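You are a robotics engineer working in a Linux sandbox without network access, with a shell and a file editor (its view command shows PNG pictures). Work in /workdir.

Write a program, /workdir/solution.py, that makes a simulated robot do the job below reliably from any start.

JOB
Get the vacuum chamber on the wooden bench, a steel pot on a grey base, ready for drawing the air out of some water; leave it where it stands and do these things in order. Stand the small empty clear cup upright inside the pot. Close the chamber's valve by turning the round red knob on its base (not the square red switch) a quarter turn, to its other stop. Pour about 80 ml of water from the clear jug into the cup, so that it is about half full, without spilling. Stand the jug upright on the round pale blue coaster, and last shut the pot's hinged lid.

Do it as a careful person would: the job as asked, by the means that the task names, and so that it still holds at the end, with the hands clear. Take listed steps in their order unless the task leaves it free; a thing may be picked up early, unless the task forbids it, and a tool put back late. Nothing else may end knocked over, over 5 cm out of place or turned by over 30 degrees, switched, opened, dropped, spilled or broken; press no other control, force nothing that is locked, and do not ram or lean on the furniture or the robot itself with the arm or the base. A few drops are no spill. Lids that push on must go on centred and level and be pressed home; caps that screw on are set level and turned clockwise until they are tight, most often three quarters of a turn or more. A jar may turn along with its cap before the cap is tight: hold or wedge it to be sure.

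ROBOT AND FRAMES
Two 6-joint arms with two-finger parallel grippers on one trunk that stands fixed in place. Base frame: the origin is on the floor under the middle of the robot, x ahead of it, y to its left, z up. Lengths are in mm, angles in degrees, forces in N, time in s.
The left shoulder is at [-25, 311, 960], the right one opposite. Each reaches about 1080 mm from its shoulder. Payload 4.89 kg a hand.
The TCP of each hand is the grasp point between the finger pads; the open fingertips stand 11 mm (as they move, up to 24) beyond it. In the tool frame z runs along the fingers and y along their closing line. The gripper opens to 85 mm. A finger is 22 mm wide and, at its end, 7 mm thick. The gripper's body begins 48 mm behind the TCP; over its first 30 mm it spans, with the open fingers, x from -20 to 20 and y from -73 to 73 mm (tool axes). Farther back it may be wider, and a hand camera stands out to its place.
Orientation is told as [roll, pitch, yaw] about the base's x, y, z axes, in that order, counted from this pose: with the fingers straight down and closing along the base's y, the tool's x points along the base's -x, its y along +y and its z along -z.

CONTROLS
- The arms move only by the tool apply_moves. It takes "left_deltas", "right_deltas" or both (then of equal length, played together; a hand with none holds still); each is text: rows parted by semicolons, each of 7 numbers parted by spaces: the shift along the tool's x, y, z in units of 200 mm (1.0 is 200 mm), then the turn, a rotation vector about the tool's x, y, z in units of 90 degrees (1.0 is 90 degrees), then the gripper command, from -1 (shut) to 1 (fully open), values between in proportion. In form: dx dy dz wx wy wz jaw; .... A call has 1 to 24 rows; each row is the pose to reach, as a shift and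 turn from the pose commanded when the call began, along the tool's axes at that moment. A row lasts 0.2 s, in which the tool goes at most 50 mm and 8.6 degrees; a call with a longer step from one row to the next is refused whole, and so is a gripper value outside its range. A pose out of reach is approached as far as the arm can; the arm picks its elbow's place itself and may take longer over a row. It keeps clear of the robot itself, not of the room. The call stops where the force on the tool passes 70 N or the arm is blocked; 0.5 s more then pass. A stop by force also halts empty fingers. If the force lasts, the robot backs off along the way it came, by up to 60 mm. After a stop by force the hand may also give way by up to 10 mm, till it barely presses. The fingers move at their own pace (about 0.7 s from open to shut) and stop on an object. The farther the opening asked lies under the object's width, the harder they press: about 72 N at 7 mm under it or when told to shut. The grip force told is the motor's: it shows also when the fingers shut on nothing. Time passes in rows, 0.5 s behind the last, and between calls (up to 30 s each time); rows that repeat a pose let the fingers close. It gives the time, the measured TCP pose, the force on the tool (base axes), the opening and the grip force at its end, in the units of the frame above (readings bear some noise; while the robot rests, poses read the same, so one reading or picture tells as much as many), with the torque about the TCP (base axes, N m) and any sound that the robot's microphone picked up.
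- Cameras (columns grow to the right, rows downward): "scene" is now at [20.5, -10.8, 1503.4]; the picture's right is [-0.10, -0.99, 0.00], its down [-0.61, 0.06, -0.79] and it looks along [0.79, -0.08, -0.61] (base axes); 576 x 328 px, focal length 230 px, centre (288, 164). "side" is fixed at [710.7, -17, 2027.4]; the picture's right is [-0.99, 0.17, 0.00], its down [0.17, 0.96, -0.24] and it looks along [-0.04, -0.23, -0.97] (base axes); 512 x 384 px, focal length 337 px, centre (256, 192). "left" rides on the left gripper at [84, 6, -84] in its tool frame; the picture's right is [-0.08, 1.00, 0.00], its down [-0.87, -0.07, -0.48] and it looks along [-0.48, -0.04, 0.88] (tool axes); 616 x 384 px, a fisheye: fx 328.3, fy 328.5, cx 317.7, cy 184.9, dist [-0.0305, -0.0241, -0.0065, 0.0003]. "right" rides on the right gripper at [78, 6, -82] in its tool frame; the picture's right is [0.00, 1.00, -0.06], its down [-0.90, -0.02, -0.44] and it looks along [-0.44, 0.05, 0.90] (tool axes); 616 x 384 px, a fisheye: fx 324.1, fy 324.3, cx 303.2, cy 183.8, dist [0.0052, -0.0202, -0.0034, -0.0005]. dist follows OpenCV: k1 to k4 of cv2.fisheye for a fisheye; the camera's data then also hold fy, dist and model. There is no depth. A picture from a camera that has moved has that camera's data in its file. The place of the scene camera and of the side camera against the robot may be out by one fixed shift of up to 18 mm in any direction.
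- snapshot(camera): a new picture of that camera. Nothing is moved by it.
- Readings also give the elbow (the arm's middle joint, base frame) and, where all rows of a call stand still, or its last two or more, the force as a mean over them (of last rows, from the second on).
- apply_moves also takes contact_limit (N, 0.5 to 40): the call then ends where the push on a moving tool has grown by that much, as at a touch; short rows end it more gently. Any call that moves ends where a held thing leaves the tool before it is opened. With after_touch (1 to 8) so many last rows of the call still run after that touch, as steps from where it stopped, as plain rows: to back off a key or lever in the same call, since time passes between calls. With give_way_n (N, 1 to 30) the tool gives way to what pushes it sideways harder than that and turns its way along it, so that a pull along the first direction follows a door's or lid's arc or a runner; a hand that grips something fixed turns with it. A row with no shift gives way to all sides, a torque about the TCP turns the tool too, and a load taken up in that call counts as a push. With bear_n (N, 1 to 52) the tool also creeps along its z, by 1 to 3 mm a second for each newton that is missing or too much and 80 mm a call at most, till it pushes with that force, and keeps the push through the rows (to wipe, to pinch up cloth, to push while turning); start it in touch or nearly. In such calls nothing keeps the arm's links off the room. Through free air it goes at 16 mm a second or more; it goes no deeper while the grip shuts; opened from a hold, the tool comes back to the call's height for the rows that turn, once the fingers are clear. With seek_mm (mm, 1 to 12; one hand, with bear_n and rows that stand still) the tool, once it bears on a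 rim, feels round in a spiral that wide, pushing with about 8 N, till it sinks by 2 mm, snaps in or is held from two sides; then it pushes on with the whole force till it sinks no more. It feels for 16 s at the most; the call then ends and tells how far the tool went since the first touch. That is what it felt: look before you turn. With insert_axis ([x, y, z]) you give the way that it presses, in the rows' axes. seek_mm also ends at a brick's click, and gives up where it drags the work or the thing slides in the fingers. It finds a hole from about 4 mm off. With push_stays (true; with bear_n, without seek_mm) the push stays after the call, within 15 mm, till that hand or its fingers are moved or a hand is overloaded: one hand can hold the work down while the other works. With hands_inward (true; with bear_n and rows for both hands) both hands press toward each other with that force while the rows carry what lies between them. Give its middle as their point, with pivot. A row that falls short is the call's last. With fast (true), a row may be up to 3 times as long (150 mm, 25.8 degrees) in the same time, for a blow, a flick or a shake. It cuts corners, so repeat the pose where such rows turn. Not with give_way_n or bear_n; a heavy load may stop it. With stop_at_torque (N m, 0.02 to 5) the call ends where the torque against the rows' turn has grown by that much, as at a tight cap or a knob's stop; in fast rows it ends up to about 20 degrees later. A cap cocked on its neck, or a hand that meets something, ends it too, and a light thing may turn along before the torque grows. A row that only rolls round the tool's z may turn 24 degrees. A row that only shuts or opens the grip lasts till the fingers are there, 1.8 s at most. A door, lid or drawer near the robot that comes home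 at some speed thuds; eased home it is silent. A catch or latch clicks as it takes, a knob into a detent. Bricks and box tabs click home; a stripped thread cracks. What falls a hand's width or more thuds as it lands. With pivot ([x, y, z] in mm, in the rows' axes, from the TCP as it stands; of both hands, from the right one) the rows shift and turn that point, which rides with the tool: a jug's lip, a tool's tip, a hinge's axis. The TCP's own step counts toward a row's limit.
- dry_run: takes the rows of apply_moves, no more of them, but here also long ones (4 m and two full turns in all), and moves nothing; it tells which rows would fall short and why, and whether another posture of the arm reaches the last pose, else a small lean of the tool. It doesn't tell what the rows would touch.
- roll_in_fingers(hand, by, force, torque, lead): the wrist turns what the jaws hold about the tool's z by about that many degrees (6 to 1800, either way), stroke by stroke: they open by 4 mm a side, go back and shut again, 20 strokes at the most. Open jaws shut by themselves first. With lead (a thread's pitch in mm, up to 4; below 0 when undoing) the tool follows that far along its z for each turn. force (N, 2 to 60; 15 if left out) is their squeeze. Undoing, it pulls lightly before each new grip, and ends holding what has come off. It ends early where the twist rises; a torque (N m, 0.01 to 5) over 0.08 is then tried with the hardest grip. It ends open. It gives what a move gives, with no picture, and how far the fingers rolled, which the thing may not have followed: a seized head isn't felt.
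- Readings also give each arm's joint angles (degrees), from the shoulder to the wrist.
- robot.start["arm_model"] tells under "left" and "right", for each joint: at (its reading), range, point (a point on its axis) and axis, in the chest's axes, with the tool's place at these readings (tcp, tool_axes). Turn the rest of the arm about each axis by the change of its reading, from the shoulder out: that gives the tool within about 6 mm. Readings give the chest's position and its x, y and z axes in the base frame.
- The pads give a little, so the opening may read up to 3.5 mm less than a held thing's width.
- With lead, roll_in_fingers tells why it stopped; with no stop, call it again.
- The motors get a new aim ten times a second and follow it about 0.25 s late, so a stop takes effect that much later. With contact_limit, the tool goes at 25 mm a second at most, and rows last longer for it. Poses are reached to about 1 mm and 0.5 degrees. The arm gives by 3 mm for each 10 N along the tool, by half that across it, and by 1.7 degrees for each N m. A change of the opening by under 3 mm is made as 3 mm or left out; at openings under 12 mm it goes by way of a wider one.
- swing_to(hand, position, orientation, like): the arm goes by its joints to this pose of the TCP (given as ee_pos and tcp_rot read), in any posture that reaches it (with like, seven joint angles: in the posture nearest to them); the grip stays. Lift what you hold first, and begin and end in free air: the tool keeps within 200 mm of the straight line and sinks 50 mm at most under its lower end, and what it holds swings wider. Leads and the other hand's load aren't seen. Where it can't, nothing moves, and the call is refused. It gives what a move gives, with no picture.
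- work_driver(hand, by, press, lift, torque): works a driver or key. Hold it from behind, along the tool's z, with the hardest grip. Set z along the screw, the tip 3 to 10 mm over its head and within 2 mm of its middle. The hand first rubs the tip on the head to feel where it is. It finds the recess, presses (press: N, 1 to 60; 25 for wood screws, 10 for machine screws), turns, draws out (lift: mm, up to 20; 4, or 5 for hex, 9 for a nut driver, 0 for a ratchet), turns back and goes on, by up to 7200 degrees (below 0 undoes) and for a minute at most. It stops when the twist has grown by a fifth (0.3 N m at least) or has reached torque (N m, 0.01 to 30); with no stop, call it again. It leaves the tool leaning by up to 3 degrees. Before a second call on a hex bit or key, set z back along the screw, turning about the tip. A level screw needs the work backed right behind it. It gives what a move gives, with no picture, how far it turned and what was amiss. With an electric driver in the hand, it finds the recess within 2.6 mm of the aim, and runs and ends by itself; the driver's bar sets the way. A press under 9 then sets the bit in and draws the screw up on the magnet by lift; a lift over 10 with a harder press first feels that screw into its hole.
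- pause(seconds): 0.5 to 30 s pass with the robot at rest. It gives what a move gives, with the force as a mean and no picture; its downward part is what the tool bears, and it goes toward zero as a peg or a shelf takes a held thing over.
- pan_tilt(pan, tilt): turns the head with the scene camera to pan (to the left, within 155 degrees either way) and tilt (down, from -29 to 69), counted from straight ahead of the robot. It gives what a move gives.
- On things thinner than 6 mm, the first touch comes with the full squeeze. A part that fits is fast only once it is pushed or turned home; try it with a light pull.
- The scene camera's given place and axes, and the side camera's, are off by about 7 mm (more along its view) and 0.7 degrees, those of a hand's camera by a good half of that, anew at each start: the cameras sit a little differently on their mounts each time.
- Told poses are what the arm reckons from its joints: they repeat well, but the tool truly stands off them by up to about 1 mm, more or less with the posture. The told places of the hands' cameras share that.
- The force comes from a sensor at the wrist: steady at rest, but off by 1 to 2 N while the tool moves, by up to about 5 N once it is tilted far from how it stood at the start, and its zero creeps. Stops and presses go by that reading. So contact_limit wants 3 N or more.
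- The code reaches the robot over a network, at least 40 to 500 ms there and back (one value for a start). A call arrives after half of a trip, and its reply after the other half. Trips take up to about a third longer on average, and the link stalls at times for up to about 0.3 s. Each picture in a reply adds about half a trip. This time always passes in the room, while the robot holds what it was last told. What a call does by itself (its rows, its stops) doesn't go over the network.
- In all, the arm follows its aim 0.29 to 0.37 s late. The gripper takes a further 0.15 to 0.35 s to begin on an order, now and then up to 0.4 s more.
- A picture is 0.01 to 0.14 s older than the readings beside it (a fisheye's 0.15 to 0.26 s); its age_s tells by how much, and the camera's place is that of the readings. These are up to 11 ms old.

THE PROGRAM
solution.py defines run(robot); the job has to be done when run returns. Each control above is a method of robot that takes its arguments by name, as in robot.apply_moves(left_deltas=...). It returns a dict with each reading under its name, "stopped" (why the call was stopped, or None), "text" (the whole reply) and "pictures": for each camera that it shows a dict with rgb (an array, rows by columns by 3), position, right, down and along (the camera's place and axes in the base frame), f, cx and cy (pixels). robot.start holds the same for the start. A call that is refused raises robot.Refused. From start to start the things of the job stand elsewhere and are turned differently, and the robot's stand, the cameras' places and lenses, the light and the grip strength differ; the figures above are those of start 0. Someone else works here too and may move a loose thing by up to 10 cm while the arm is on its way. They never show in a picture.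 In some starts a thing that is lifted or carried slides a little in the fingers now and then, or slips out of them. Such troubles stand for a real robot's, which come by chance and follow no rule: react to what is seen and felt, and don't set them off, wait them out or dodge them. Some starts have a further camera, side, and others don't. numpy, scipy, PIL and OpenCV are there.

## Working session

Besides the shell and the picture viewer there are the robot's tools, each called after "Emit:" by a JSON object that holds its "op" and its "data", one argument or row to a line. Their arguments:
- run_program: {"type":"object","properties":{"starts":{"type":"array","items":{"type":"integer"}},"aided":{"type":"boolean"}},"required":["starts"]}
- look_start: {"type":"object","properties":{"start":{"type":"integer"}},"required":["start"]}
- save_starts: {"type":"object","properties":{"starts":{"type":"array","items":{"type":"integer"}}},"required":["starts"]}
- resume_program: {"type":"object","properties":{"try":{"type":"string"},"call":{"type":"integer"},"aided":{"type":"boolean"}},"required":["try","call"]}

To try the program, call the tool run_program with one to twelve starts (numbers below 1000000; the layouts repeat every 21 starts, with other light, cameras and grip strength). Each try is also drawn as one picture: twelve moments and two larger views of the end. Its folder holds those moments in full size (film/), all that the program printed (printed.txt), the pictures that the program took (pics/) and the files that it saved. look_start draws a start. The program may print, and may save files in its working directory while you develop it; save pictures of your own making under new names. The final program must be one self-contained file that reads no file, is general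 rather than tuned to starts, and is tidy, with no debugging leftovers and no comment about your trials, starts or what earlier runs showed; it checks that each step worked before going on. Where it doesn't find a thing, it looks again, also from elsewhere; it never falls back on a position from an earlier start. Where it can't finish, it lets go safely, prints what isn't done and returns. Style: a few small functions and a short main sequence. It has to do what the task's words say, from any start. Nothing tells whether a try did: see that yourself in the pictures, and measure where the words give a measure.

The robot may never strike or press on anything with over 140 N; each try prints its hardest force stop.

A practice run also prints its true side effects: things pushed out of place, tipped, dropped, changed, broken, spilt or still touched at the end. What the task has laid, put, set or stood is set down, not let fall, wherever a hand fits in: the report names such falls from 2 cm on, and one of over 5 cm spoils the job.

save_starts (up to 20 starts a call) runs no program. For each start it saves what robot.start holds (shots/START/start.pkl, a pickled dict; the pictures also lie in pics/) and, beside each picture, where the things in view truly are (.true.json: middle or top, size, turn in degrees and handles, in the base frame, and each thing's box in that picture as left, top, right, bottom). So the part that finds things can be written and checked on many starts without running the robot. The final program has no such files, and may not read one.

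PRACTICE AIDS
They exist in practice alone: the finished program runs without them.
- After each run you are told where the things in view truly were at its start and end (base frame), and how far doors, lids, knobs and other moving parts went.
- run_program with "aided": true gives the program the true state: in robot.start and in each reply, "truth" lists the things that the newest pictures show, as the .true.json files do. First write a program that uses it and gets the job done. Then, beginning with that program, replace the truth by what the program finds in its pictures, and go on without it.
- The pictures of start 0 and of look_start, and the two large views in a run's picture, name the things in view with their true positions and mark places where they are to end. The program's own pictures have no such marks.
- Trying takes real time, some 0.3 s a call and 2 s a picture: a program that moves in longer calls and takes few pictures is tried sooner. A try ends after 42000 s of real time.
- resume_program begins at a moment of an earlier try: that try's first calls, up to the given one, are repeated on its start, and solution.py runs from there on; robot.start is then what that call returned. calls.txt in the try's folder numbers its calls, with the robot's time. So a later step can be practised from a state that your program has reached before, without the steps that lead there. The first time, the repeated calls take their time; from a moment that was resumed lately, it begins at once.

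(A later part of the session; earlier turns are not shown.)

```bash
cd /workdir && ls && ls runs | tail -30 && wc -l src/*.py dev/*.py && cat src/10_head.py src/20_arm.py
```

```text
dev
pics
runs
shots
solution.py
src
src_handle_v1
src_v3
src_watcher_v2
start0
014_start1
014_start11
014_start14
015_start14
015_start18
016_start16
016_start18
017_start16
017_start18
017_start4
018_start0
018_start14
018_start16
018_start18
018_start2
018_start29
019_start0
019_start11
019_start14
019_start16
019_start17
019_start18
019_start29
019_start3
020_start0
020_start14
020_start16
020_start17
020_start18
020_start29
   123 src/10_head.py
   117 src/20_arm.py
   184 src/30_sight.py
   241 src/40_hand.py
   337 src/50_steps.py
    61 dev/base.py
    14 dev/cal.py
    11 dev/data.py
    20 dev/e1.py
    34 dev/e2.py
    16 dev/e3.py
    42 dev/e4.py
    21 dev/e5.py
    17 dev/e6.py
     9 dev/e7.py
     8 dev/e8.py
     5 dev/e9.py
    16 dev/env.py
    20 dev/ev.py
    23 dev/f3.py
    19 dev/f4.py
     9 dev/f5.py
    37 dev/f6.py
     8 dev/f7.py
     7 dev/f8.py
    53 dev/feas.py
    15 dev/feas2.py
    16 dev/fp.py
     9 dev/g1.py
     6 dev/g2.py
    11 dev/g3.py
     9 dev/g4.py
    14 dev/h1.py
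    20 dev/h2.py
    10 dev/h3.py
    17 dev/h4.py
     8 dev/h5.py
    13 dev/ih.py
    68 dev/log.py
    64 dev/mock.py
    12 dev/mont.py
     5 dev/nopour.py
    13 dev/rect.py
    21 dev/sl.py
    20 dev/slip.py
     6 dev/stubs.py
     8 dev/sub.py
    18 dev/tl.py
    13 dev/truth.py
    11 dev/why.py
    22 dev/x1.py
  1881 total
"""Gets the vacuum chamber ready: cup into the pot, valve shut, water poured, jug on its coaster, lid shut.

Lengths are in mm and angles in degrees. A pose is a 4 x 4 matrix in the base frame. The frame of a thing
lies on the bench under its axis; its x points to the hinge (chamber) or to the spout (jug).
"""
from dataclasses import dataclass
from functools import partial
from itertools import product
from typing import Callable

import cv2
import numpy as np
from scipy.ndimage import maximum_filter
from scipy.optimize import least_squares
from scipy.spatial.distance import cdist
from scipy.spatial.transform import Rotation

# The things' shapes, each in its own frame.
POT_RADIUS, POT_TOP, POT_FLOOR = 78.0, 153.0, 56.0
KNOB, SWITCH = np.array([-120.0, -68.0, 25.0]), np.array([-122.0, 69.0, 21.0])
HINGE = np.array([90.0, 0.0, 157.0])
LID_EDGE, LID_HANDLE = np.array([-166.0, 0.0, 7.0]), np.array([-145.0, 0.0, 34.0])  # from the hinge, when shut
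CUP_TOP, JUG_TOP, COASTER_TOP = 70.0, 168.0, 8.0
LIP = np.array([50.0, 0.0, JUG_TOP])
JUG_BALLS = [(0, 0, 56, 49), (0, 0, 92, 44), (6, 0, 136, 40), (-59, 0, 118, 30), (-56, 0, 72, 22)]

# How they are handled. The full jug would twist in a pinch on its handle, so the fingers go round its body: from
# above to move it, and with one finger through the handle's loop to pour. They only just fit, so they slide on from
# the side. A way in is a list of the TCP's distances from the jug's axis and its heights.
CUP_GRIP = 59.0
FROM_ABOVE, THROUGH_LOOP = [(30, 150), (0, 150)], [(80, 135), (30, 122), (1, 127)]
LIP_SHORT, POUR_LEAN = 8.0, 70.0
BESIDE = np.array([20.0, 220.0, 0.0])  # where the jug begins to tilt, in the chamber's frame
JUG_STANDS = list(product((20, -80), (210, 310, 410), [0]))  # where it may be moved to get it to hand
USUAL_BENCH = 800.0  # only aims the first close look, which measures the height
FAR, NEAR = 250, 130  # how far round its aim a first look and a closer one search
SEARCH_PLACES = [(-30, 320), (-30, 200), (-30, 520), (120, 320), (-30, -320), (-30, 720), (-30, -560)]

# The right arm; the left one is its mirror image.
SHOULDER = np.array([60.0, -420.0, 960.0])
UPPER_ARM, FOREARM, WRIST_ASIDE, WRIST_LINK, TOOL_LENGTH = 425.0, 392.0, 134.0, 100.0, 242.0
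ARM_RADII = [90] + [55] * 8 + [40] * 5 + [55] * 4
JOINT_MIN, JOINT_MAX = np.array([-165, -80, 8, -60, 8, -172]), np.array([165, 105, 155, 268, 153, 172])

OPEN = 85.0
REST_JOINTS = np.array([-25.0, -22.0, 70.0, 48.0, 90.0, 0.0])
CAMERA, SIGHT = np.array([81.0, 6.0, -83.0]), np.array([-0.375, 0.0, 0.927])  # in the tool frame
PEEK = np.array([-18.0, 160.0, 191.0])  # from the camera past the held jug
HEAD_BALL = np.array([-10.0, 0.0, 1500.0, 110.0])

WANTED_ML, CLOSE_ML, ML_PER_DEGREE = 80.0, 5.0, 19.0
CARRY_TILT, FIRST_TILT, LAST_TILT = 50.0, 57.0, 78.0

X, Y, Z = np.eye(3)
COMPASS = range(-180, 180, 15)
NO_BALLS = np.zeros((0, 4))
CHANCE = np.random.default_rng(0)


class Failed(Exception):
    """A step can't be finished."""


# ---------------------------------------------------------------- geometry

def unit(v):
    return v / np.linalg.norm(v, axis=-1, keepdims=True)


def shift(v):
    pose = np.eye(4)
    pose[:3, 3] = v
    return pose


def turn(axis, angle):
    pose = np.eye(4)
    pose[:3, :3] = cv2.Rodrigues(axis * np.radians(angle))[0]
    return pose


def spot(frame, points):
    """Points of a frame, in the base frame."""
    return np.asarray(points) @ frame[:3, :3].T + frame[:3, 3]


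def bearing(v):
    return np.degrees(np.arctan2(v[1], v[0]))


def wrapped(angle):
    return (angle + 180) % 360 - 180


def pointing(heading, lean):
    """The tool with its fingers leaning from straight down toward the heading, its camera behind them."""
    return turn(Z, heading) @ turn(Y, 180 - lean)


def between(a, b):
    return np.linalg.norm(a[..., :3, 3] - b[..., :3, 3], axis=-1)


def circle(radius, height, count=72):
    angle = np.linspace(0, 2 * np.pi, count, endpoint=False)
    return np.c_[radius * np.cos(angle), radius * np.sin(angle), np.full(count, height)]


def stepped(poses, stride, swivel):
    """The way through the poses, in even steps of at most stride (mm) and swivel (degrees)."""
    poses = np.array(poses)
    shifts = np.diff(poses[:, :3, 3], axis=0)
    turns = Rotation.from_matrix(poses[1:, :3, :3] @ poses[:-1, :3, :3].transpose(0, 2, 1)).as_rotvec()
    cost = np.maximum(np.linalg.norm(shifts, axis=1) / stride, np.linalg.norm(turns, axis=1) / np.radians(swivel))
    total = np.r_[0, np.cumsum(cost + 1e-6)]
    at = np.interp(np.linspace(0, total[-1], int(np.ceil(total[-1])) + 1)[1:], total, np.arange(len(poses)))
    leg = np.minimum(at.astype(int), len(shifts) - 1)
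    part, steps = (at - leg)[:, None], poses[leg]
    steps[:, :3, 3] += shifts[leg] * part
    steps[:, :3, :3] = Rotation.from_rotvec(turns[leg] * part).as_matrix() @ steps[:, :3, :3]
    return steps


# ---------------------------------------------------------------- reach and clearance

def joints_for(side, poses):
    """The joint angles that reach the poses with the elbow up. Out of reach, the elbow comes out straight."""
    tool_x, tool_z, tcp = (poses[:, :3, k] * [1, side, 1] for k in (0, 2, 3))
    wrist = tcp - TOOL_LENGTH * tool_z - SHOULDER
    far = np.maximum(np.hypot(wrist[:, 0], wrist[:, 1]), WRIST_ASIDE)
    pan = np.arctan2(wrist[:, 1], wrist[:, 0]) - np.arcsin(WRIST_ASIDE / far)
    ahead = np.c_[np.cos(pan), np.sin(pan), 0 * pan]
    aside = np.cross(Z, ahead)
    link = unit(np.cross(tool_z, aside))
    out, up = ((wrist - WRIST_LINK * link) * ahead).sum(1), (wrist - WRIST_LINK * link)[:, 2]
    elbow = np.arccos(np.clip((out ** 2 + up ** 2 - UPPER_ARM ** 2 - FOREARM ** 2) / (2 * UPPER_ARM * FOREARM), -1, 1))
    lift = np.arctan2(out, up) - np.arctan2(FOREARM * np.sin(elbow), UPPER_ARM + FOREARM * np.cos(elbow))
    pitch = np.arctan2(link[:, 2], (link * ahead).sum(1))
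    bend = np.arccos((tool_z * aside).sum(1))
    roll = np.arctan2((np.cross(tool_x, link) * tool_z).sum(1), -(tool_x * link).sum(1))
    return np.degrees(np.c_[pan, lift, elbow, lift + elbow + pitch, bend, roll])


def arm_at(side, joints):
    """The tool's poses at these joint angles, and the middles of balls that cover the arm up to the wrist."""
    pan, lift, elbow, nod, bend, roll = np.radians(joints).T
    ahead = np.c_[np.cos(pan), np.sin(pan), 0 * pan]
    aside = np.cross(Z, ahead)
    upper, fore = (np.sin(a)[:, None] * ahead + np.cos(a)[:, None] * Z for a in (lift, lift + elbow))
    wrist = Rotation.from_euler('ZYX', np.c_[pan, lift + elbow - nod, np.pi / 2 - bend])
    axes = (wrist * Rotation.from_rotvec(-roll[:, None] * Z)).as_matrix() * [-1, 1, -1]
    knee = SHOULDER + UPPER_ARM * upper
    corner = knee + FOREARM * fore + WRIST_ASIDE * aside
    middle = corner + WRIST_LINK * wrist.apply(X)
    balls = [SHOULDER + WRIST_ASIDE * aside + k * upper for k in np.linspace(0, UPPER_ARM, 7)]
    balls += [knee + k * fore for k in np.linspace(0, FOREARM, 7)]
    balls += [corner - 65 * aside, corner - 15 * wrist.apply(X), (corner + middle) / 2, middle - 15 * axes[:, :, 2]]
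    poses = np.tile(np.eye(4), (len(pan), 1, 1))
    poses[:, :3, :3], poses[:, :3, 3] = axes, middle + TOOL_LENGTH * axes[:, :, 2]
    mirror = np.diag([1, side, 1, 1])
    return mirror @ poses @ mirror, np.stack(balls, 1) * [1, side, 1]


def hand_balls(gap):
    """Balls (x, y, z, radius) in the tool frame that cover the gripper and its camera."""
    links = [(gap / 2 + 4, 6, 8), (gap / 2 + 4, -12, 11), (gap / 2 + 18, -36, 15), (gap / 4 + 32, -66, 21)]
    fingers = [(0, way * y, z, radius) for way in (-1, 1) for y, z, radius in links]
    body = [(0, 0, -64, 22)] + [(0, 0, z, 40) for z in (-110, -145, -180, -215)]
    return np.array(fingers + body + [(90, 6, -97, 24), (60, 3, -112, 12), (-48, 0, -120, 28)], float)


def moved_balls(frame, balls):
    return np.c_[spot(frame, balls[:, :3]), balls[:, 3]]


def robot_balls(side, joints, gap, load=NO_BALLS):
    """For each set of joint angles, balls that cover the arm, the hand and its load."""
    poses, arm = arm_at(side, joints)
    riding = np.r_[hand_balls(gap), load]
    return np.concatenate([np.insert(arm, 3, ARM_RADII, axis=2), [moved_balls(pose, riding) for pose in poses]], axis=1)


def block(frame, top, length=0.0, width=0.0, radius=0.0, hollow=False):
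    """An upright block with rounded corners, as a function that gives points' distances from it."""
    def distance(points):
        local = (points - frame[:3, 3]) @ frame[:3, :3]
        over = np.abs(local[..., :2]) - [length / 2, width / 2]
        flat = np.linalg.norm(np.maximum(over, 0), axis=-1) + np.minimum(over.max(-1), 0) - radius
        flat, high = np.abs(flat) - 2 if hollow else flat, local[..., 2] - top
        return np.hypot(np.maximum(flat, 0), np.maximum(high, 0)) + np.minimum(np.maximum(flat, high), 0)
    return distance


def cluster(balls):
    """A set of balls, as a function that gives points' distances from it."""
    balls = balls.reshape(-1, 4)
    return lambda points: (cdist(points.reshape(-1, 3), balls[:, :3]) - balls[:, 3]).min(1).reshape(points.shape[:-1])


def strain(side, way, obstacles, gap, load=NO_BALLS, slack=0):
    """Grows as the way nears the joints' limits and the obstacles; infinite where it passes them."""
    joints = joints_for(side, np.r_[way[:1], stepped([way[0], *way], 30, 15)])
    margins = np.minimum(joints - JOINT_MIN, JOINT_MAX - joints).min(0)
    if margins.min() < -slack or np.abs(np.diff(joints, axis=0)).max() > 90:
        return np.inf
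    balls = robot_balls(side, joints, gap, load)
    hand, arm = balls[:, len(ARM_RADII):, None], balls[:, None, :14]
    from_arm = np.linalg.norm(hand[..., :3] - arm[..., :3], axis=-1) - hand[..., 3] - arm[..., 3]
    from_obstacles = [(distance(balls[..., :3]) - balls[..., 3]).min() for distance in obstacles]
    margins = np.r_[margins, from_arm.min(), from_obstacles]
    return np.exp(-margins / 10).sum() if margins.min() > -slack else np.inf


def ranked(cost, *choices):
    """The combinations of the choices that can be done, the cheapest first. Near ties fall anew at each try."""
    costs = {option: cost(*option) + CHANCE.uniform(0, 0.1) for option in product(*choices)}
    return sorted((option for option in costs if costs[option] < np.inf), key=costs.get)


def first(options, what):
    for option in options:
        return option
    raise Failed(f'no way to {what}')


def routes(side, start, goal, obstacles, gap, slack=0):
    """Ways from pose to pose by the joints, with the arm drawn up or aside at either end. The easiest come first."""
    ends = joints_for(side, np.array([start, goal]))
    drawn_up = (REST_JOINTS - ends)[:, 1:3] @ [[0, 1, 0, 1, 0, 0], [0, 0, 1, 1, 0, 0]]

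    def way(*detours):
        stops = [end + share * up - [aside, 0, 0, 0, 0, 0] for end, up, (share, aside) in zip(ends, drawn_up, detours)]
        stops = [ends[0], *stops, ends[1]]
        return arm_at(side, np.concatenate([np.linspace(a, b, 12) for a, b in zip(stops, stops[1:])]))[0]

    def cost(*detours):
        return strain(side, way(*detours), obstacles, gap, slack=slack) + np.sum(detours, axis=0) @ [0.01, 0.0005]

    detours = [(0, 0), (0.2, 0), (0.45, 0), (0.7, 0), (1, 0), (0, 20), (0.3, 20)]
    return (way(*option) for option in ranked(cost, detours, detours))
```

```bash
cd /workdir && cat src/30_sight.py
```

```text
# ---------------------------------------------------------------- sight

def lens(picture, angle):
    """How far from the picture's centre, in focal lengths, a ray at this angle to the camera's axis falls."""
    if picture.get('model') == 'fisheye':
        return angle * np.polyval([*picture['dist'][::-1], 1], angle ** 2)
    return np.tan(angle)


def project(picture, points):
    x, y, z = ((points - picture['position']) @ picture[axis] for axis in ('right', 'down', 'along'))
    aside = np.hypot(x, y) + 1e-9
    scale = lens(picture, np.minimum(np.arctan2(aside, z), 1.35)) / aside
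    return np.stack([picture['cx'] - 0.5 + picture['f'] * x * scale,
                     picture['cy'] - 0.5 + picture.get('fy', picture['f']) * y * scale], -1)


def on_plane(picture, pixels, height):
    """Where the pixels' rays meet the level plane at this height."""
    flat = (pixels + 0.5 - [picture['cx'], picture['cy']]) / [picture['f'], picture.get('fy', picture['f'])]
    angles, aside = np.linspace(0, 1.3, 400), np.linalg.norm(flat, axis=-1, keepdims=True) + 1e-9
    slope = np.tan(np.interp(aside, lens(picture, angles), angles)) / aside
    rays = flat * slope @ np.array([picture['right'], picture['down']]) + picture['along']
    return picture['position'] + rays * (height - picture['position'][2]) / rays[..., 2:]


def colours(picture, pixels):
    """The logarithms of red, green and blue at a grid of pixels; NaN outside the picture."""
    if 'log' not in picture:
        picture['log'] = cv2.GaussianBlur(np.log(picture['rgb'] + np.float32(12)), (0, 0), 0.6)
    return cv2.remap(picture['log'], np.float32(pixels), None, cv2.INTER_LINEAR, borderValue=[np.nan] * 3)


@dataclass
class Outline:
    """A level loop on a thing, and how it shows: at which offsets outward of it a tone is high and low."""
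    points: np.ndarray
    tone: tuple
    clear: float
    high: tuple
    low: tuple

    def distance(self, picture, frame):
        return np.linalg.norm(spot(frame, self.points[0] * Z) - picture['position'])

    def contrast(self, tone_at):
        high, low = ([tone_at(offset) for offset in offsets] for offsets in (self.high, self.low))
        return np.nan_to_num(np.min(high, axis=0) - np.max(low, axis=0)) / self.clear

    def across(self, picture, frame, offsets):
        """The loop's pixels, their outward directions, and the contrast at these offsets from each of them."""
        def tone_at(more):
            return colours(picture, pixels[:, None] + (offsets + more)[:, None] * outward[:, None]) @ self.tone

        pixels = project(picture, spot(frame, self.points))
        zoom = max(1, 200 / self.distance(picture, frame))
        outward = unit(np.roll(pixels, -1, 0) - np.roll(pixels, 1, 0))[:, ::-1] * [-zoom, zoom]
        return pixels, outward, self.contrast(tone_at)

    def match(self, picture, frame, play=0.4):
        """How well the picture shows each point of the loop at this frame: 1 at best."""
        return np.clip(self.across(picture, frame, np.linspace(-play, play, 5))[2].max(1), -0.3, 1)

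    def candidates(self, picture, frame, reach, count=6):
        """The frames within reach, on the same level, where the picture is most like the loop's round part."""
        def tone_at(more):
            i, j = np.rint(margin + way * (radius / cell + more)).astype(int)
            return plan[i:i + size, j:j + size]

        radius = np.median(np.hypot(*self.points[:, :2].T))
        cell = 1.2 * self.distance(picture, frame) / picture['f']
        margin, size = int(radius / cell) + 8, 2 * int(reach / cell) + 1
        ticks = (np.arange(size + 2 * margin) - size // 2 - margin) * cell
        grid = np.stack(np.meshgrid(ticks, ticks, self.points[:1, 2], indexing='ij'), -1)[:, :, 0]
        plan, score = colours(picture, project(picture, spot(frame, grid))) @ np.float32(self.tone), 0
        for way in circle(1, 0, 48)[:, :2]:
            score += np.clip(self.contrast(tone_at), -0.5, 1.2)
        peaks = np.argwhere((score == maximum_filter(score, 21)) & (score > 0))
        peaks = sorted(peaks, key=lambda peak: -score[tuple(peak)])[:count]
        return [frame @ shift([*(peak - size // 2) * cell, 0]) for peak in peaks]

    def fit(self, picture, frame, leeway, spans=(10, 6, 4, 2)):
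        """Moves the frame until the loop lies on its picture. leeway: its likely shifts and turns, by its own axes."""
        def moved(change):
            return frame @ shift(middle + change[:3] * leeway[:3]) @ turn(change[3:] * leeway[3:], 1) @ shift(-middle)

        def misfit(change):
            off = ((project(picture, spot(moved(change), self.points)) - pixels) * outward).sum(1) / (outward ** 2).sum(1)
            return np.r_[(off - offsets[contrast.argmax(1)]) * np.clip(contrast.max(1), 0, 1), change]

        middle, change = self.points[0] * Z, np.zeros(6)
        for span in spans:
            offsets = np.linspace(-span, span, 41)
            pixels, outward, contrast = self.across(picture, moved(change), offsets)
            change = least_squares(misfit, change, loss='cauchy', f_scale=span / 4).x
        return moved(change)

    def find(self, picture, frame, reach, leeway, angles=(0,), needed=0.55):
        """The frame near this one at which the loop shows best, if it shows well enough anywhere."""
        def match(frame):
            return self.match(picture, frame).mean()

        frames = [self.fit(picture, max((place @ turn(Z, angle) for angle in angles),
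                                        key=lambda turned: self.match(picture, turned, 2).mean()), leeway)
                  for place in (self.candidates(picture, frame, reach) if reach else [frame])]
        return max((frame for frame in frames if match(frame) > needed), key=match, default=None)


SPOUT = 11.2 * np.exp(-(np.fft.fftfreq(72, 1 / 360) / 19.5) ** 2)
POT_RIM = Outline(circle(76.3, 149.6), (0, 1, 0), 0.25, high=(1.6,), low=(-1.6,))
CUP_RIM = Outline(circle(33.2, CUP_TOP), (-0.2, 0, 1), 0.12, high=(-1.6,), low=(1.6, 3.5))
JUG_RIM = Outline(circle(38.9 + SPOUT, JUG_TOP), (0.5, 0.5, 0), 0.15, high=(-3, 3), low=(0,))
COASTER_EDGE = Outline(circle(45.4, COASTER_TOP), (-0.5, 0, 1), 0.2, high=(-4, -1.6), low=(1.6, 4))


def red_spots(picture, height):
    """The middles of the red patches in the picture, taken to lie at this height, and the patches' widths."""
    redness = cv2.GaussianBlur(np.log(picture['rgb'] + 25.0) @ [1, -1.7, 0.7], (0, 0), 0.8)
    _, _, sizes, middles = cv2.connectedComponentsWithStats(np.uint8(redness > np.median(redness) + 0.22))
    places = on_plane(picture, middles[1:], height)
    return zip(places, np.sqrt(sizes[1:, 4]) * np.linalg.norm(places - picture['position'], axis=1) / picture['f'])


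def find_chamber(picture):
    """Looks for two red spots, as far apart as knob and switch, with a pale gauge between and a grey body behind."""
    def likeness(frame):
        gauge, base, rim, bench = colours(picture, project(picture, spot(frame, [
            circle(4, 25, 12) - 112 * X, circle(88, 50, 12), circle(55, POT_TOP, 12),
            np.linspace([-150, -100, 0], [-150, 100, 0], 12)])))
        greyer = (np.median(bench, axis=0) - np.r_[base, rim]) @ [1, 0, -1]
        return np.nan_to_num(np.clip(greyer / 0.25, 0, 1).mean() * np.clip((gauge.mean() - base.mean()) / 0.1, 0.5, 1))

    spots = [place for place, width in red_spots(picture, USUAL_BENCH + KNOB[2]) if 6 < width < 40]
    frames = [shift(knob) @ turn(Z, bearing(switch - knob) - bearing(SWITCH - KNOB)) @ shift(-KNOB)
              for knob, switch in product(spots, spots) if 118 < np.linalg.norm(switch - knob) < 156]
    return max((frame for frame in frames if likeness(frame) > 0.75), key=likeness, default=None)


def find_knob(picture, chamber):
    """The chamber's frame, turned so that the knob lies where it is seen."""
    patch = KNOB + 4.3 * X
    for place, width in red_spots(picture, chamber[2, 3] + KNOB[2]):
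        turned = chamber @ turn(Z, bearing(spot(np.linalg.inv(chamber), place)) - bearing(patch))
        if 14 < width < 30 and np.linalg.norm(spot(turned, patch) - place) < 7 and turned[:, 0] @ chamber[:, 0] > 0.97:
            return turned
    return None


def find_rim(picture, chamber):
    for height in (0, 12, -12, 25, -25):
        if (frame := POT_RIM.find(picture, chamber @ shift(height * Z), 90, [30, 30, 30, 0, 0, 0], needed=0.8)) is not None:
            return frame
    return None


def find_cup(picture, frame, reach):
    return CUP_RIM.find(picture, frame, reach, [20, 20, 0, 0, 0, 0], needed=0.62)


def find_coaster(picture, frame, reach):
    return COASTER_EDGE.find(picture, frame, reach, [20, 20, 0, 0, 0, 0])


def find_jug(picture, frame, reach):
    """From near by, the spout must be seen as well, as it tells where the handle is."""
    if not reach:
        return JUG_RIM.find(picture, frame, 0, [3, 3, 1, 0, 0, 0.5], needed=0.45)
    frame = JUG_RIM.find(picture, frame, reach, [20, 20, 3, 0, 0, 20], range(0, 360, 10))
    if frame is None or reach > NEAR or JUG_RIM.match(picture, frame)[SPOUT > 3].mean() > 0.75:
        return frame
    return None


def water_in_cup(picture, cup):
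    """The millilitres in the cup, by the height at which the water's blue-green edge lies on its wall."""
    cup = CUP_RIM.fit(picture, cup, [5, 5, 0, 0, 0, 0], spans=(5, 3, 2))
    levels = np.arange(1.5, 68, 0.5)
    radii = np.interp(levels, [1.5, CUP_TOP], [23.4, 30.8])
    far_side = spot(cup, circle(1, 0)) @ unit(cup[:3, 3] - picture['position'])
    edges = [Outline(circle(radius - 0.8, level), (-1, 0.6, 0.4), 0.05, high=(0,), low=(4,)) for radius, level in zip(radii, levels)]
    scores = [edge.across(picture, cup, np.zeros(1))[2][far_side > far_side.mean()].mean() for edge in edges]
    return np.pi * (radii[:np.argmax(scores)] ** 2).sum() * 0.5 / 1000 if max(scores) > 0.8 else 0.0
```

```bash
cd /workdir && cat src/40_hand.py
```

```text
# ---------------------------------------------------------------- the robot at the bench

@dataclass(eq=False)
class Thing:
    """A loose thing: how to see it, on which side of the chamber to look first, its shape, and how to handle it."""
    name: str
    find: Callable
    side: int
    top: float
    balls: np.ndarray
    weight: float = 0.0
    grip_gap: float = 0.0
    release_gap: float = OPEN
    pace: dict = None
    frame: np.ndarray = None


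class Hand:
    """One arm, with its gripper and its camera. While it has a load, grip is the tool's pose in the load's frame."""

    def __init__(self, robot, name, side):
        self.robot, self.name, self.side, self.reply = robot, name, side, robot.start
        self.gap, self.camera_error = OPEN, np.zeros(3)
        self.load, self.grip, self.way_back, self.way_out = None, None, [], []
        self.rest = arm_at(side, [REST_JOINTS])[0][0]
        self.at_rest = cluster(robot_balls(side, [REST_JOINTS], self.gap))

    def reading(self, key):
        return np.array(self.reply[f'{self.name}_{key}'])

    @property
    def pose(self):
        pose = shift(self.reading('ee_pos'))
        pose[:3, :3] = Rotation.from_euler('xyz', self.reading('tcp_rot'), degrees=True).as_matrix() * [-1, 1, -1]
        return pose

    @property
    def held_frame(self):
        return self.pose @ np.linalg.inv(self.grip)

    def joints(self, *poses):
        return joints_for(self.side, np.array(poses))

    def effort(self, goal):
        """The largest turn that a joint has to make to reach the goal."""
        return np.abs(np.diff(self.joints(self.pose, goal), axis=0)).max()

    def move(self, *way, stride=44, swivel=7.5, **limits):
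        """Goes through the poses. Tells whether one of the limits ended the move; any other stop is a failure."""
        steps = stepped([self.pose, *way], stride, swivel)
        for part in np.array_split(steps, -(-len(steps) // 20)):
            rows = np.linalg.inv(self.pose) @ part
            rows = np.c_[rows[:, :3, 3] / 200, Rotation.from_matrix(rows[:, :3, :3]).as_rotvec(degrees=True) / 90]
            text = ';'.join(' '.join(f'{value:.5f}' for value in [*row, self.gap / 42.5 - 1]) for row in rows)
            self.reply = self.robot.apply_moves(**{f'{self.name}_deltas': text}, **limits)
            stopped = self.reply['stopped']
            if stopped and limits and 'left the tool' not in stopped:
                return True
            if stopped or between(self.pose, part[-1]) > 25:
                raise Failed(stopped or f'the {self.name} hand fell short of its aim')
        return False

    def set_gap(self, gap):
        self.gap = gap
        self.move(self.pose)

    def holds(self):
        return self.reading('grasp_force') > 8 and self.reading('finger_gap') > max(self.gap + 1, 8)

    def picture(self):
        picture = self.robot.snapshot(camera=self.name)['pictures'][self.name]
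        return {**picture, 'position': picture['position'] - self.pose[:3, :3] @ self.camera_error}

    def approach(self, thing, way_in):
        """Goes in, with a look from the first two poses. Backs out again if the thing is no longer where it was."""
        passed = []
        for pose in way_in[1:]:
            passed.append(self.pose)
            seen = thing.find(self.picture(), thing.frame, 0) if len(passed) <= 2 else thing.frame
            if seen is None or between(seen, thing.frame) > 8:
                break
            thing.frame = seen
            if self.move(seen @ pose, stride=5, swivel=4, contact_limit=6) and between(self.pose, seen @ pose) > 5:
                break
        else:
            return True
        self.move(*passed[::-1], stride=15)
        return False

    def grasp(self, thing, way_in):
        self.set_gap(thing.grip_gap)
        self.load, self.grip = thing, np.linalg.inv(thing.frame) @ self.pose
        self.way_back, self.way_out = [thing.frame], way_in[::-1][:3]
        if not self.holds():
            raise Failed(f'the fingers missed the {thing.name}')

    def check_load(self):
        if not self.holds():
            raise Failed(f'the {self.load.name} has left the fingers')

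    def carry(self, frames):
        """Leads the load gently through the frames, and notes the way back."""
        caught = self.move(*frames @ self.grip, **self.load.pace)
        self.way_back[:0] = frames[:between(frames @ self.grip, self.pose).argmin() + 1][::-1]
        self.load.frame = self.held_frame
        self.check_load()
        if caught:
            raise Failed(f'the {self.load.name} caught on something')

    def set_down(self, frame):
        """Lowers the load to the frame until it is borne, and lets go of it."""
        if not self.move(shift(-18 * Z) @ frame @ self.grip, stride=1.6, contact_limit=self.load.weight + 5):
            raise Failed(f'nothing bears the {self.load.name} where it should stand')
        self.release(frame)

    def release(self, frame):
        """Opens, and draws back from the load standing at the frame the way that the fingers came in."""
        load, self.load = self.load, None
        load.frame = frame
        self.set_gap(load.release_gap)
        self.move(*frame @ self.way_out, stride=5)


class Bench:
    """The robot and what it knows of the things in front of it."""

    def __init__(self, robot):
        self.robot, self.hands = robot, [Hand(robot, 'left', -1), Hand(robot, 'right', 1)]
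        self.chamber, self.knob_turned, self.safe_tilt, self.missing = None, 0, FIRST_TILT, WANTED_ML
        self.cup = Thing('cup', find_cup, -1, CUP_TOP, np.array([[0, 0, 42, 34.0]]),
                         grip_gap=60, release_gap=71, pace=dict(stride=15, swivel=5.5))
        self.jug = Thing('jug', find_jug, 1, JUG_TOP, np.r_[np.c_[circle(33, 21, 8), [15] * 8], JUG_BALLS], weight=8,
                         grip_gap=66, pace=dict(stride=5, swivel=2.6, contact_limit=18))
        self.coaster = Thing('coaster', find_coaster, 1, COASTER_TOP, np.array([[0, 0, 0, COASTER_TOP]]))

    def other(self, hand):
        return self.hands[hand is self.hands[0]]

    def obstacles(self, hand, but=None):
        """What the hand has to keep clear of while the other one rests. It stays high over the bench's back part."""
        def at(x, y=0):
            return self.chamber @ shift([x, y, 0])

        things = [thing for thing in (self.cup, self.jug, self.coaster) if thing.frame is not None]
        back = max([110] + [(np.linalg.inv(at(0)) @ thing.frame)[0, 3] + 85 for thing in things if thing.side > 0])
        robot = [block(shift(-40 * X), 1600, radius=35), cluster(HEAD_BALL), self.other(hand).at_rest]
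        room = [block(at(0), 0, 9000, 9000), block(at(960), 2000, 1000, 9000), block(at(800), 250, 1000, 9000),
                block(at(back + 500, 700), 280, 1000, 1000)]
        chamber = [block(at(-5), 50, 210, 200), block(at(0), POT_TOP, radius=POT_RADIUS, hollow=True)]
        if but != 'lid':
            chamber += [block(at(102), 305, 26, 176), block(at(102), 335, 26, 110)]
        return robot + room + chamber + [cluster(moved_balls(t.frame, t.balls)) for t in things if t is not but]

    def travel(self, hand, goal, alone=True):
        """Brings an empty hand to the goal by its joints, drawing the arm in and up as far as is needed."""
        other = self.other(hand)
        if alone and between(other.pose, other.rest) > 10:
            self.travel(other, other.rest, alone=False)
        obstacles = self.obstacles(hand) + [cluster(robot_balls(other.side, other.joints(other.pose), other.gap))]
        hand.move(*first(routes(hand.side, hand.pose, goal, obstacles, hand.gap, slack=20), 'get there'))

    def views(self, hands, point, distances, slants, headings=COMPASS, rolls=range(-180, 180, 45)):
        """Hands and poses that see the point freely, from a direction within the slants. The easiest come first."""
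        def pose(distance, heading, lean, roll):
            return shift(point) @ pointing(heading, lean) @ turn(Z, roll) @ shift(-CAMERA - distance * SIGHT)

        def cost(hand, distance, *angles):
            goal = pose(distance, *angles)
            slant = np.degrees(np.arccos(-goal[2, :3] @ SIGHT))
            if not slants[0] <= slant <= slants[1]:
                return np.inf
            line_of_sight = np.array([[*CAMERA + far * SIGHT, far / 7] for far in range(40, distance - 85, 25)])
            return (strain(hand.side, [goal], obstacles[hand], OPEN, line_of_sight)
                    + hand.effort(goal) / 500 + distance / 300 + slant / 100)

        obstacles = {hand: self.obstacles(hand) for hand in hands}
        return [(hand, pose(*rest)) for hand, *rest in ranked(cost, hands, distances, headings, (0, 15, 30, 45), rolls)]

    def look(self, hand, pose):
        hand.gap = OPEN
        self.travel(hand, pose)
        return hand.picture()

    def sight(self, thing, frame, reach, tries=3, slant=42):
        """Looks for the thing round the frame, from one side after another until it is seen. Gives its frame or None."""
        views = self.views(self.hands, spot(frame, thing.top * Z), [350] if reach > NEAR else [210, 290], (0, slant))
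        if not views:
            return None
        while (seen := thing.find(self.look(*views[0]), frame, reach)) is None:
            views = [view for view in views if between(view[1] @ shift(CAMERA), views[0][1] @ shift(CAMERA)) > 70]
            if not views or not (tries := tries - 1):
                return None
        thing.frame = seen
        return seen

    def locate(self, thing):
        """Finds a loose thing on the bench: where it was last seen, else anywhere along it."""
        places = [self.chamber @ shift([x, thing.side * y, 0]) for x, y in SEARCH_PLACES]
        if thing.frame is not None:
            places.insert(0, shift([*thing.frame[:2, 3], self.chamber[2, 3]]) @ turn(Z, bearing(thing.frame[:, 0])))
        for place in places:
            if self.sight(thing, place, FAR, tries=1) is not None and self.sight(thing, thing.frame, NEAR) is not None:
                return
        raise Failed(f'the {thing.name} is nowhere to be seen standing upright')

    def take(self, thing, plan):
        """Grips the thing. plan gives a hand and its way in, and perhaps more; all that is passed on."""
        for _ in range(4):
            hand, way_in, *rest = plan()
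            hand.gap = OPEN
            self.travel(hand, thing.frame @ way_in[0])
            if hand.approach(thing, way_in):
                hand.grasp(thing, way_in)
                return hand, way_in, *rest
            self.locate(thing)
        raise Failed(f'the {thing.name} does not stay where it is seen')

    def put_back(self, hand):
        """Sets a load down where it is if it hangs just over the bare bench, else where it was taken."""
        stand = shift((self.chamber - hand.held_frame)[2, 3] * Z) @ hand.held_frame
        if between(stand, hand.held_frame) > 28 or hand.load is self.jug and between(stand, self.coaster.frame) < 95:
            stand = hand.way_back[-1]
            hand.carry(np.array([*hand.way_back[:-1], shift(14 * Z) @ stand]))
        hand.set_down(stand)

    def clear_hands(self):
        """Puts back whatever is held, backs off and brings both arms to rest."""
        for hand in sorted(self.hands, key=Hand.holds) if self.chamber is not None else []:
            if hand.load and hand.holds():
                self.put_back(hand)
            elif hand.load:
                hand.release(hand.held_frame)
            elif hand.holds():
                hand.set_gap(30)
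            if between(hand.pose, hand.rest) > 10:
                backed = shift(40 * Z) @ hand.pose @ shift(-50 * Z)
                if strain(hand.side, [hand.pose, backed], [], hand.gap, slack=5) < np.inf:
                    hand.move(backed, stride=20)
                self.travel(hand, hand.rest, alone=False)
```

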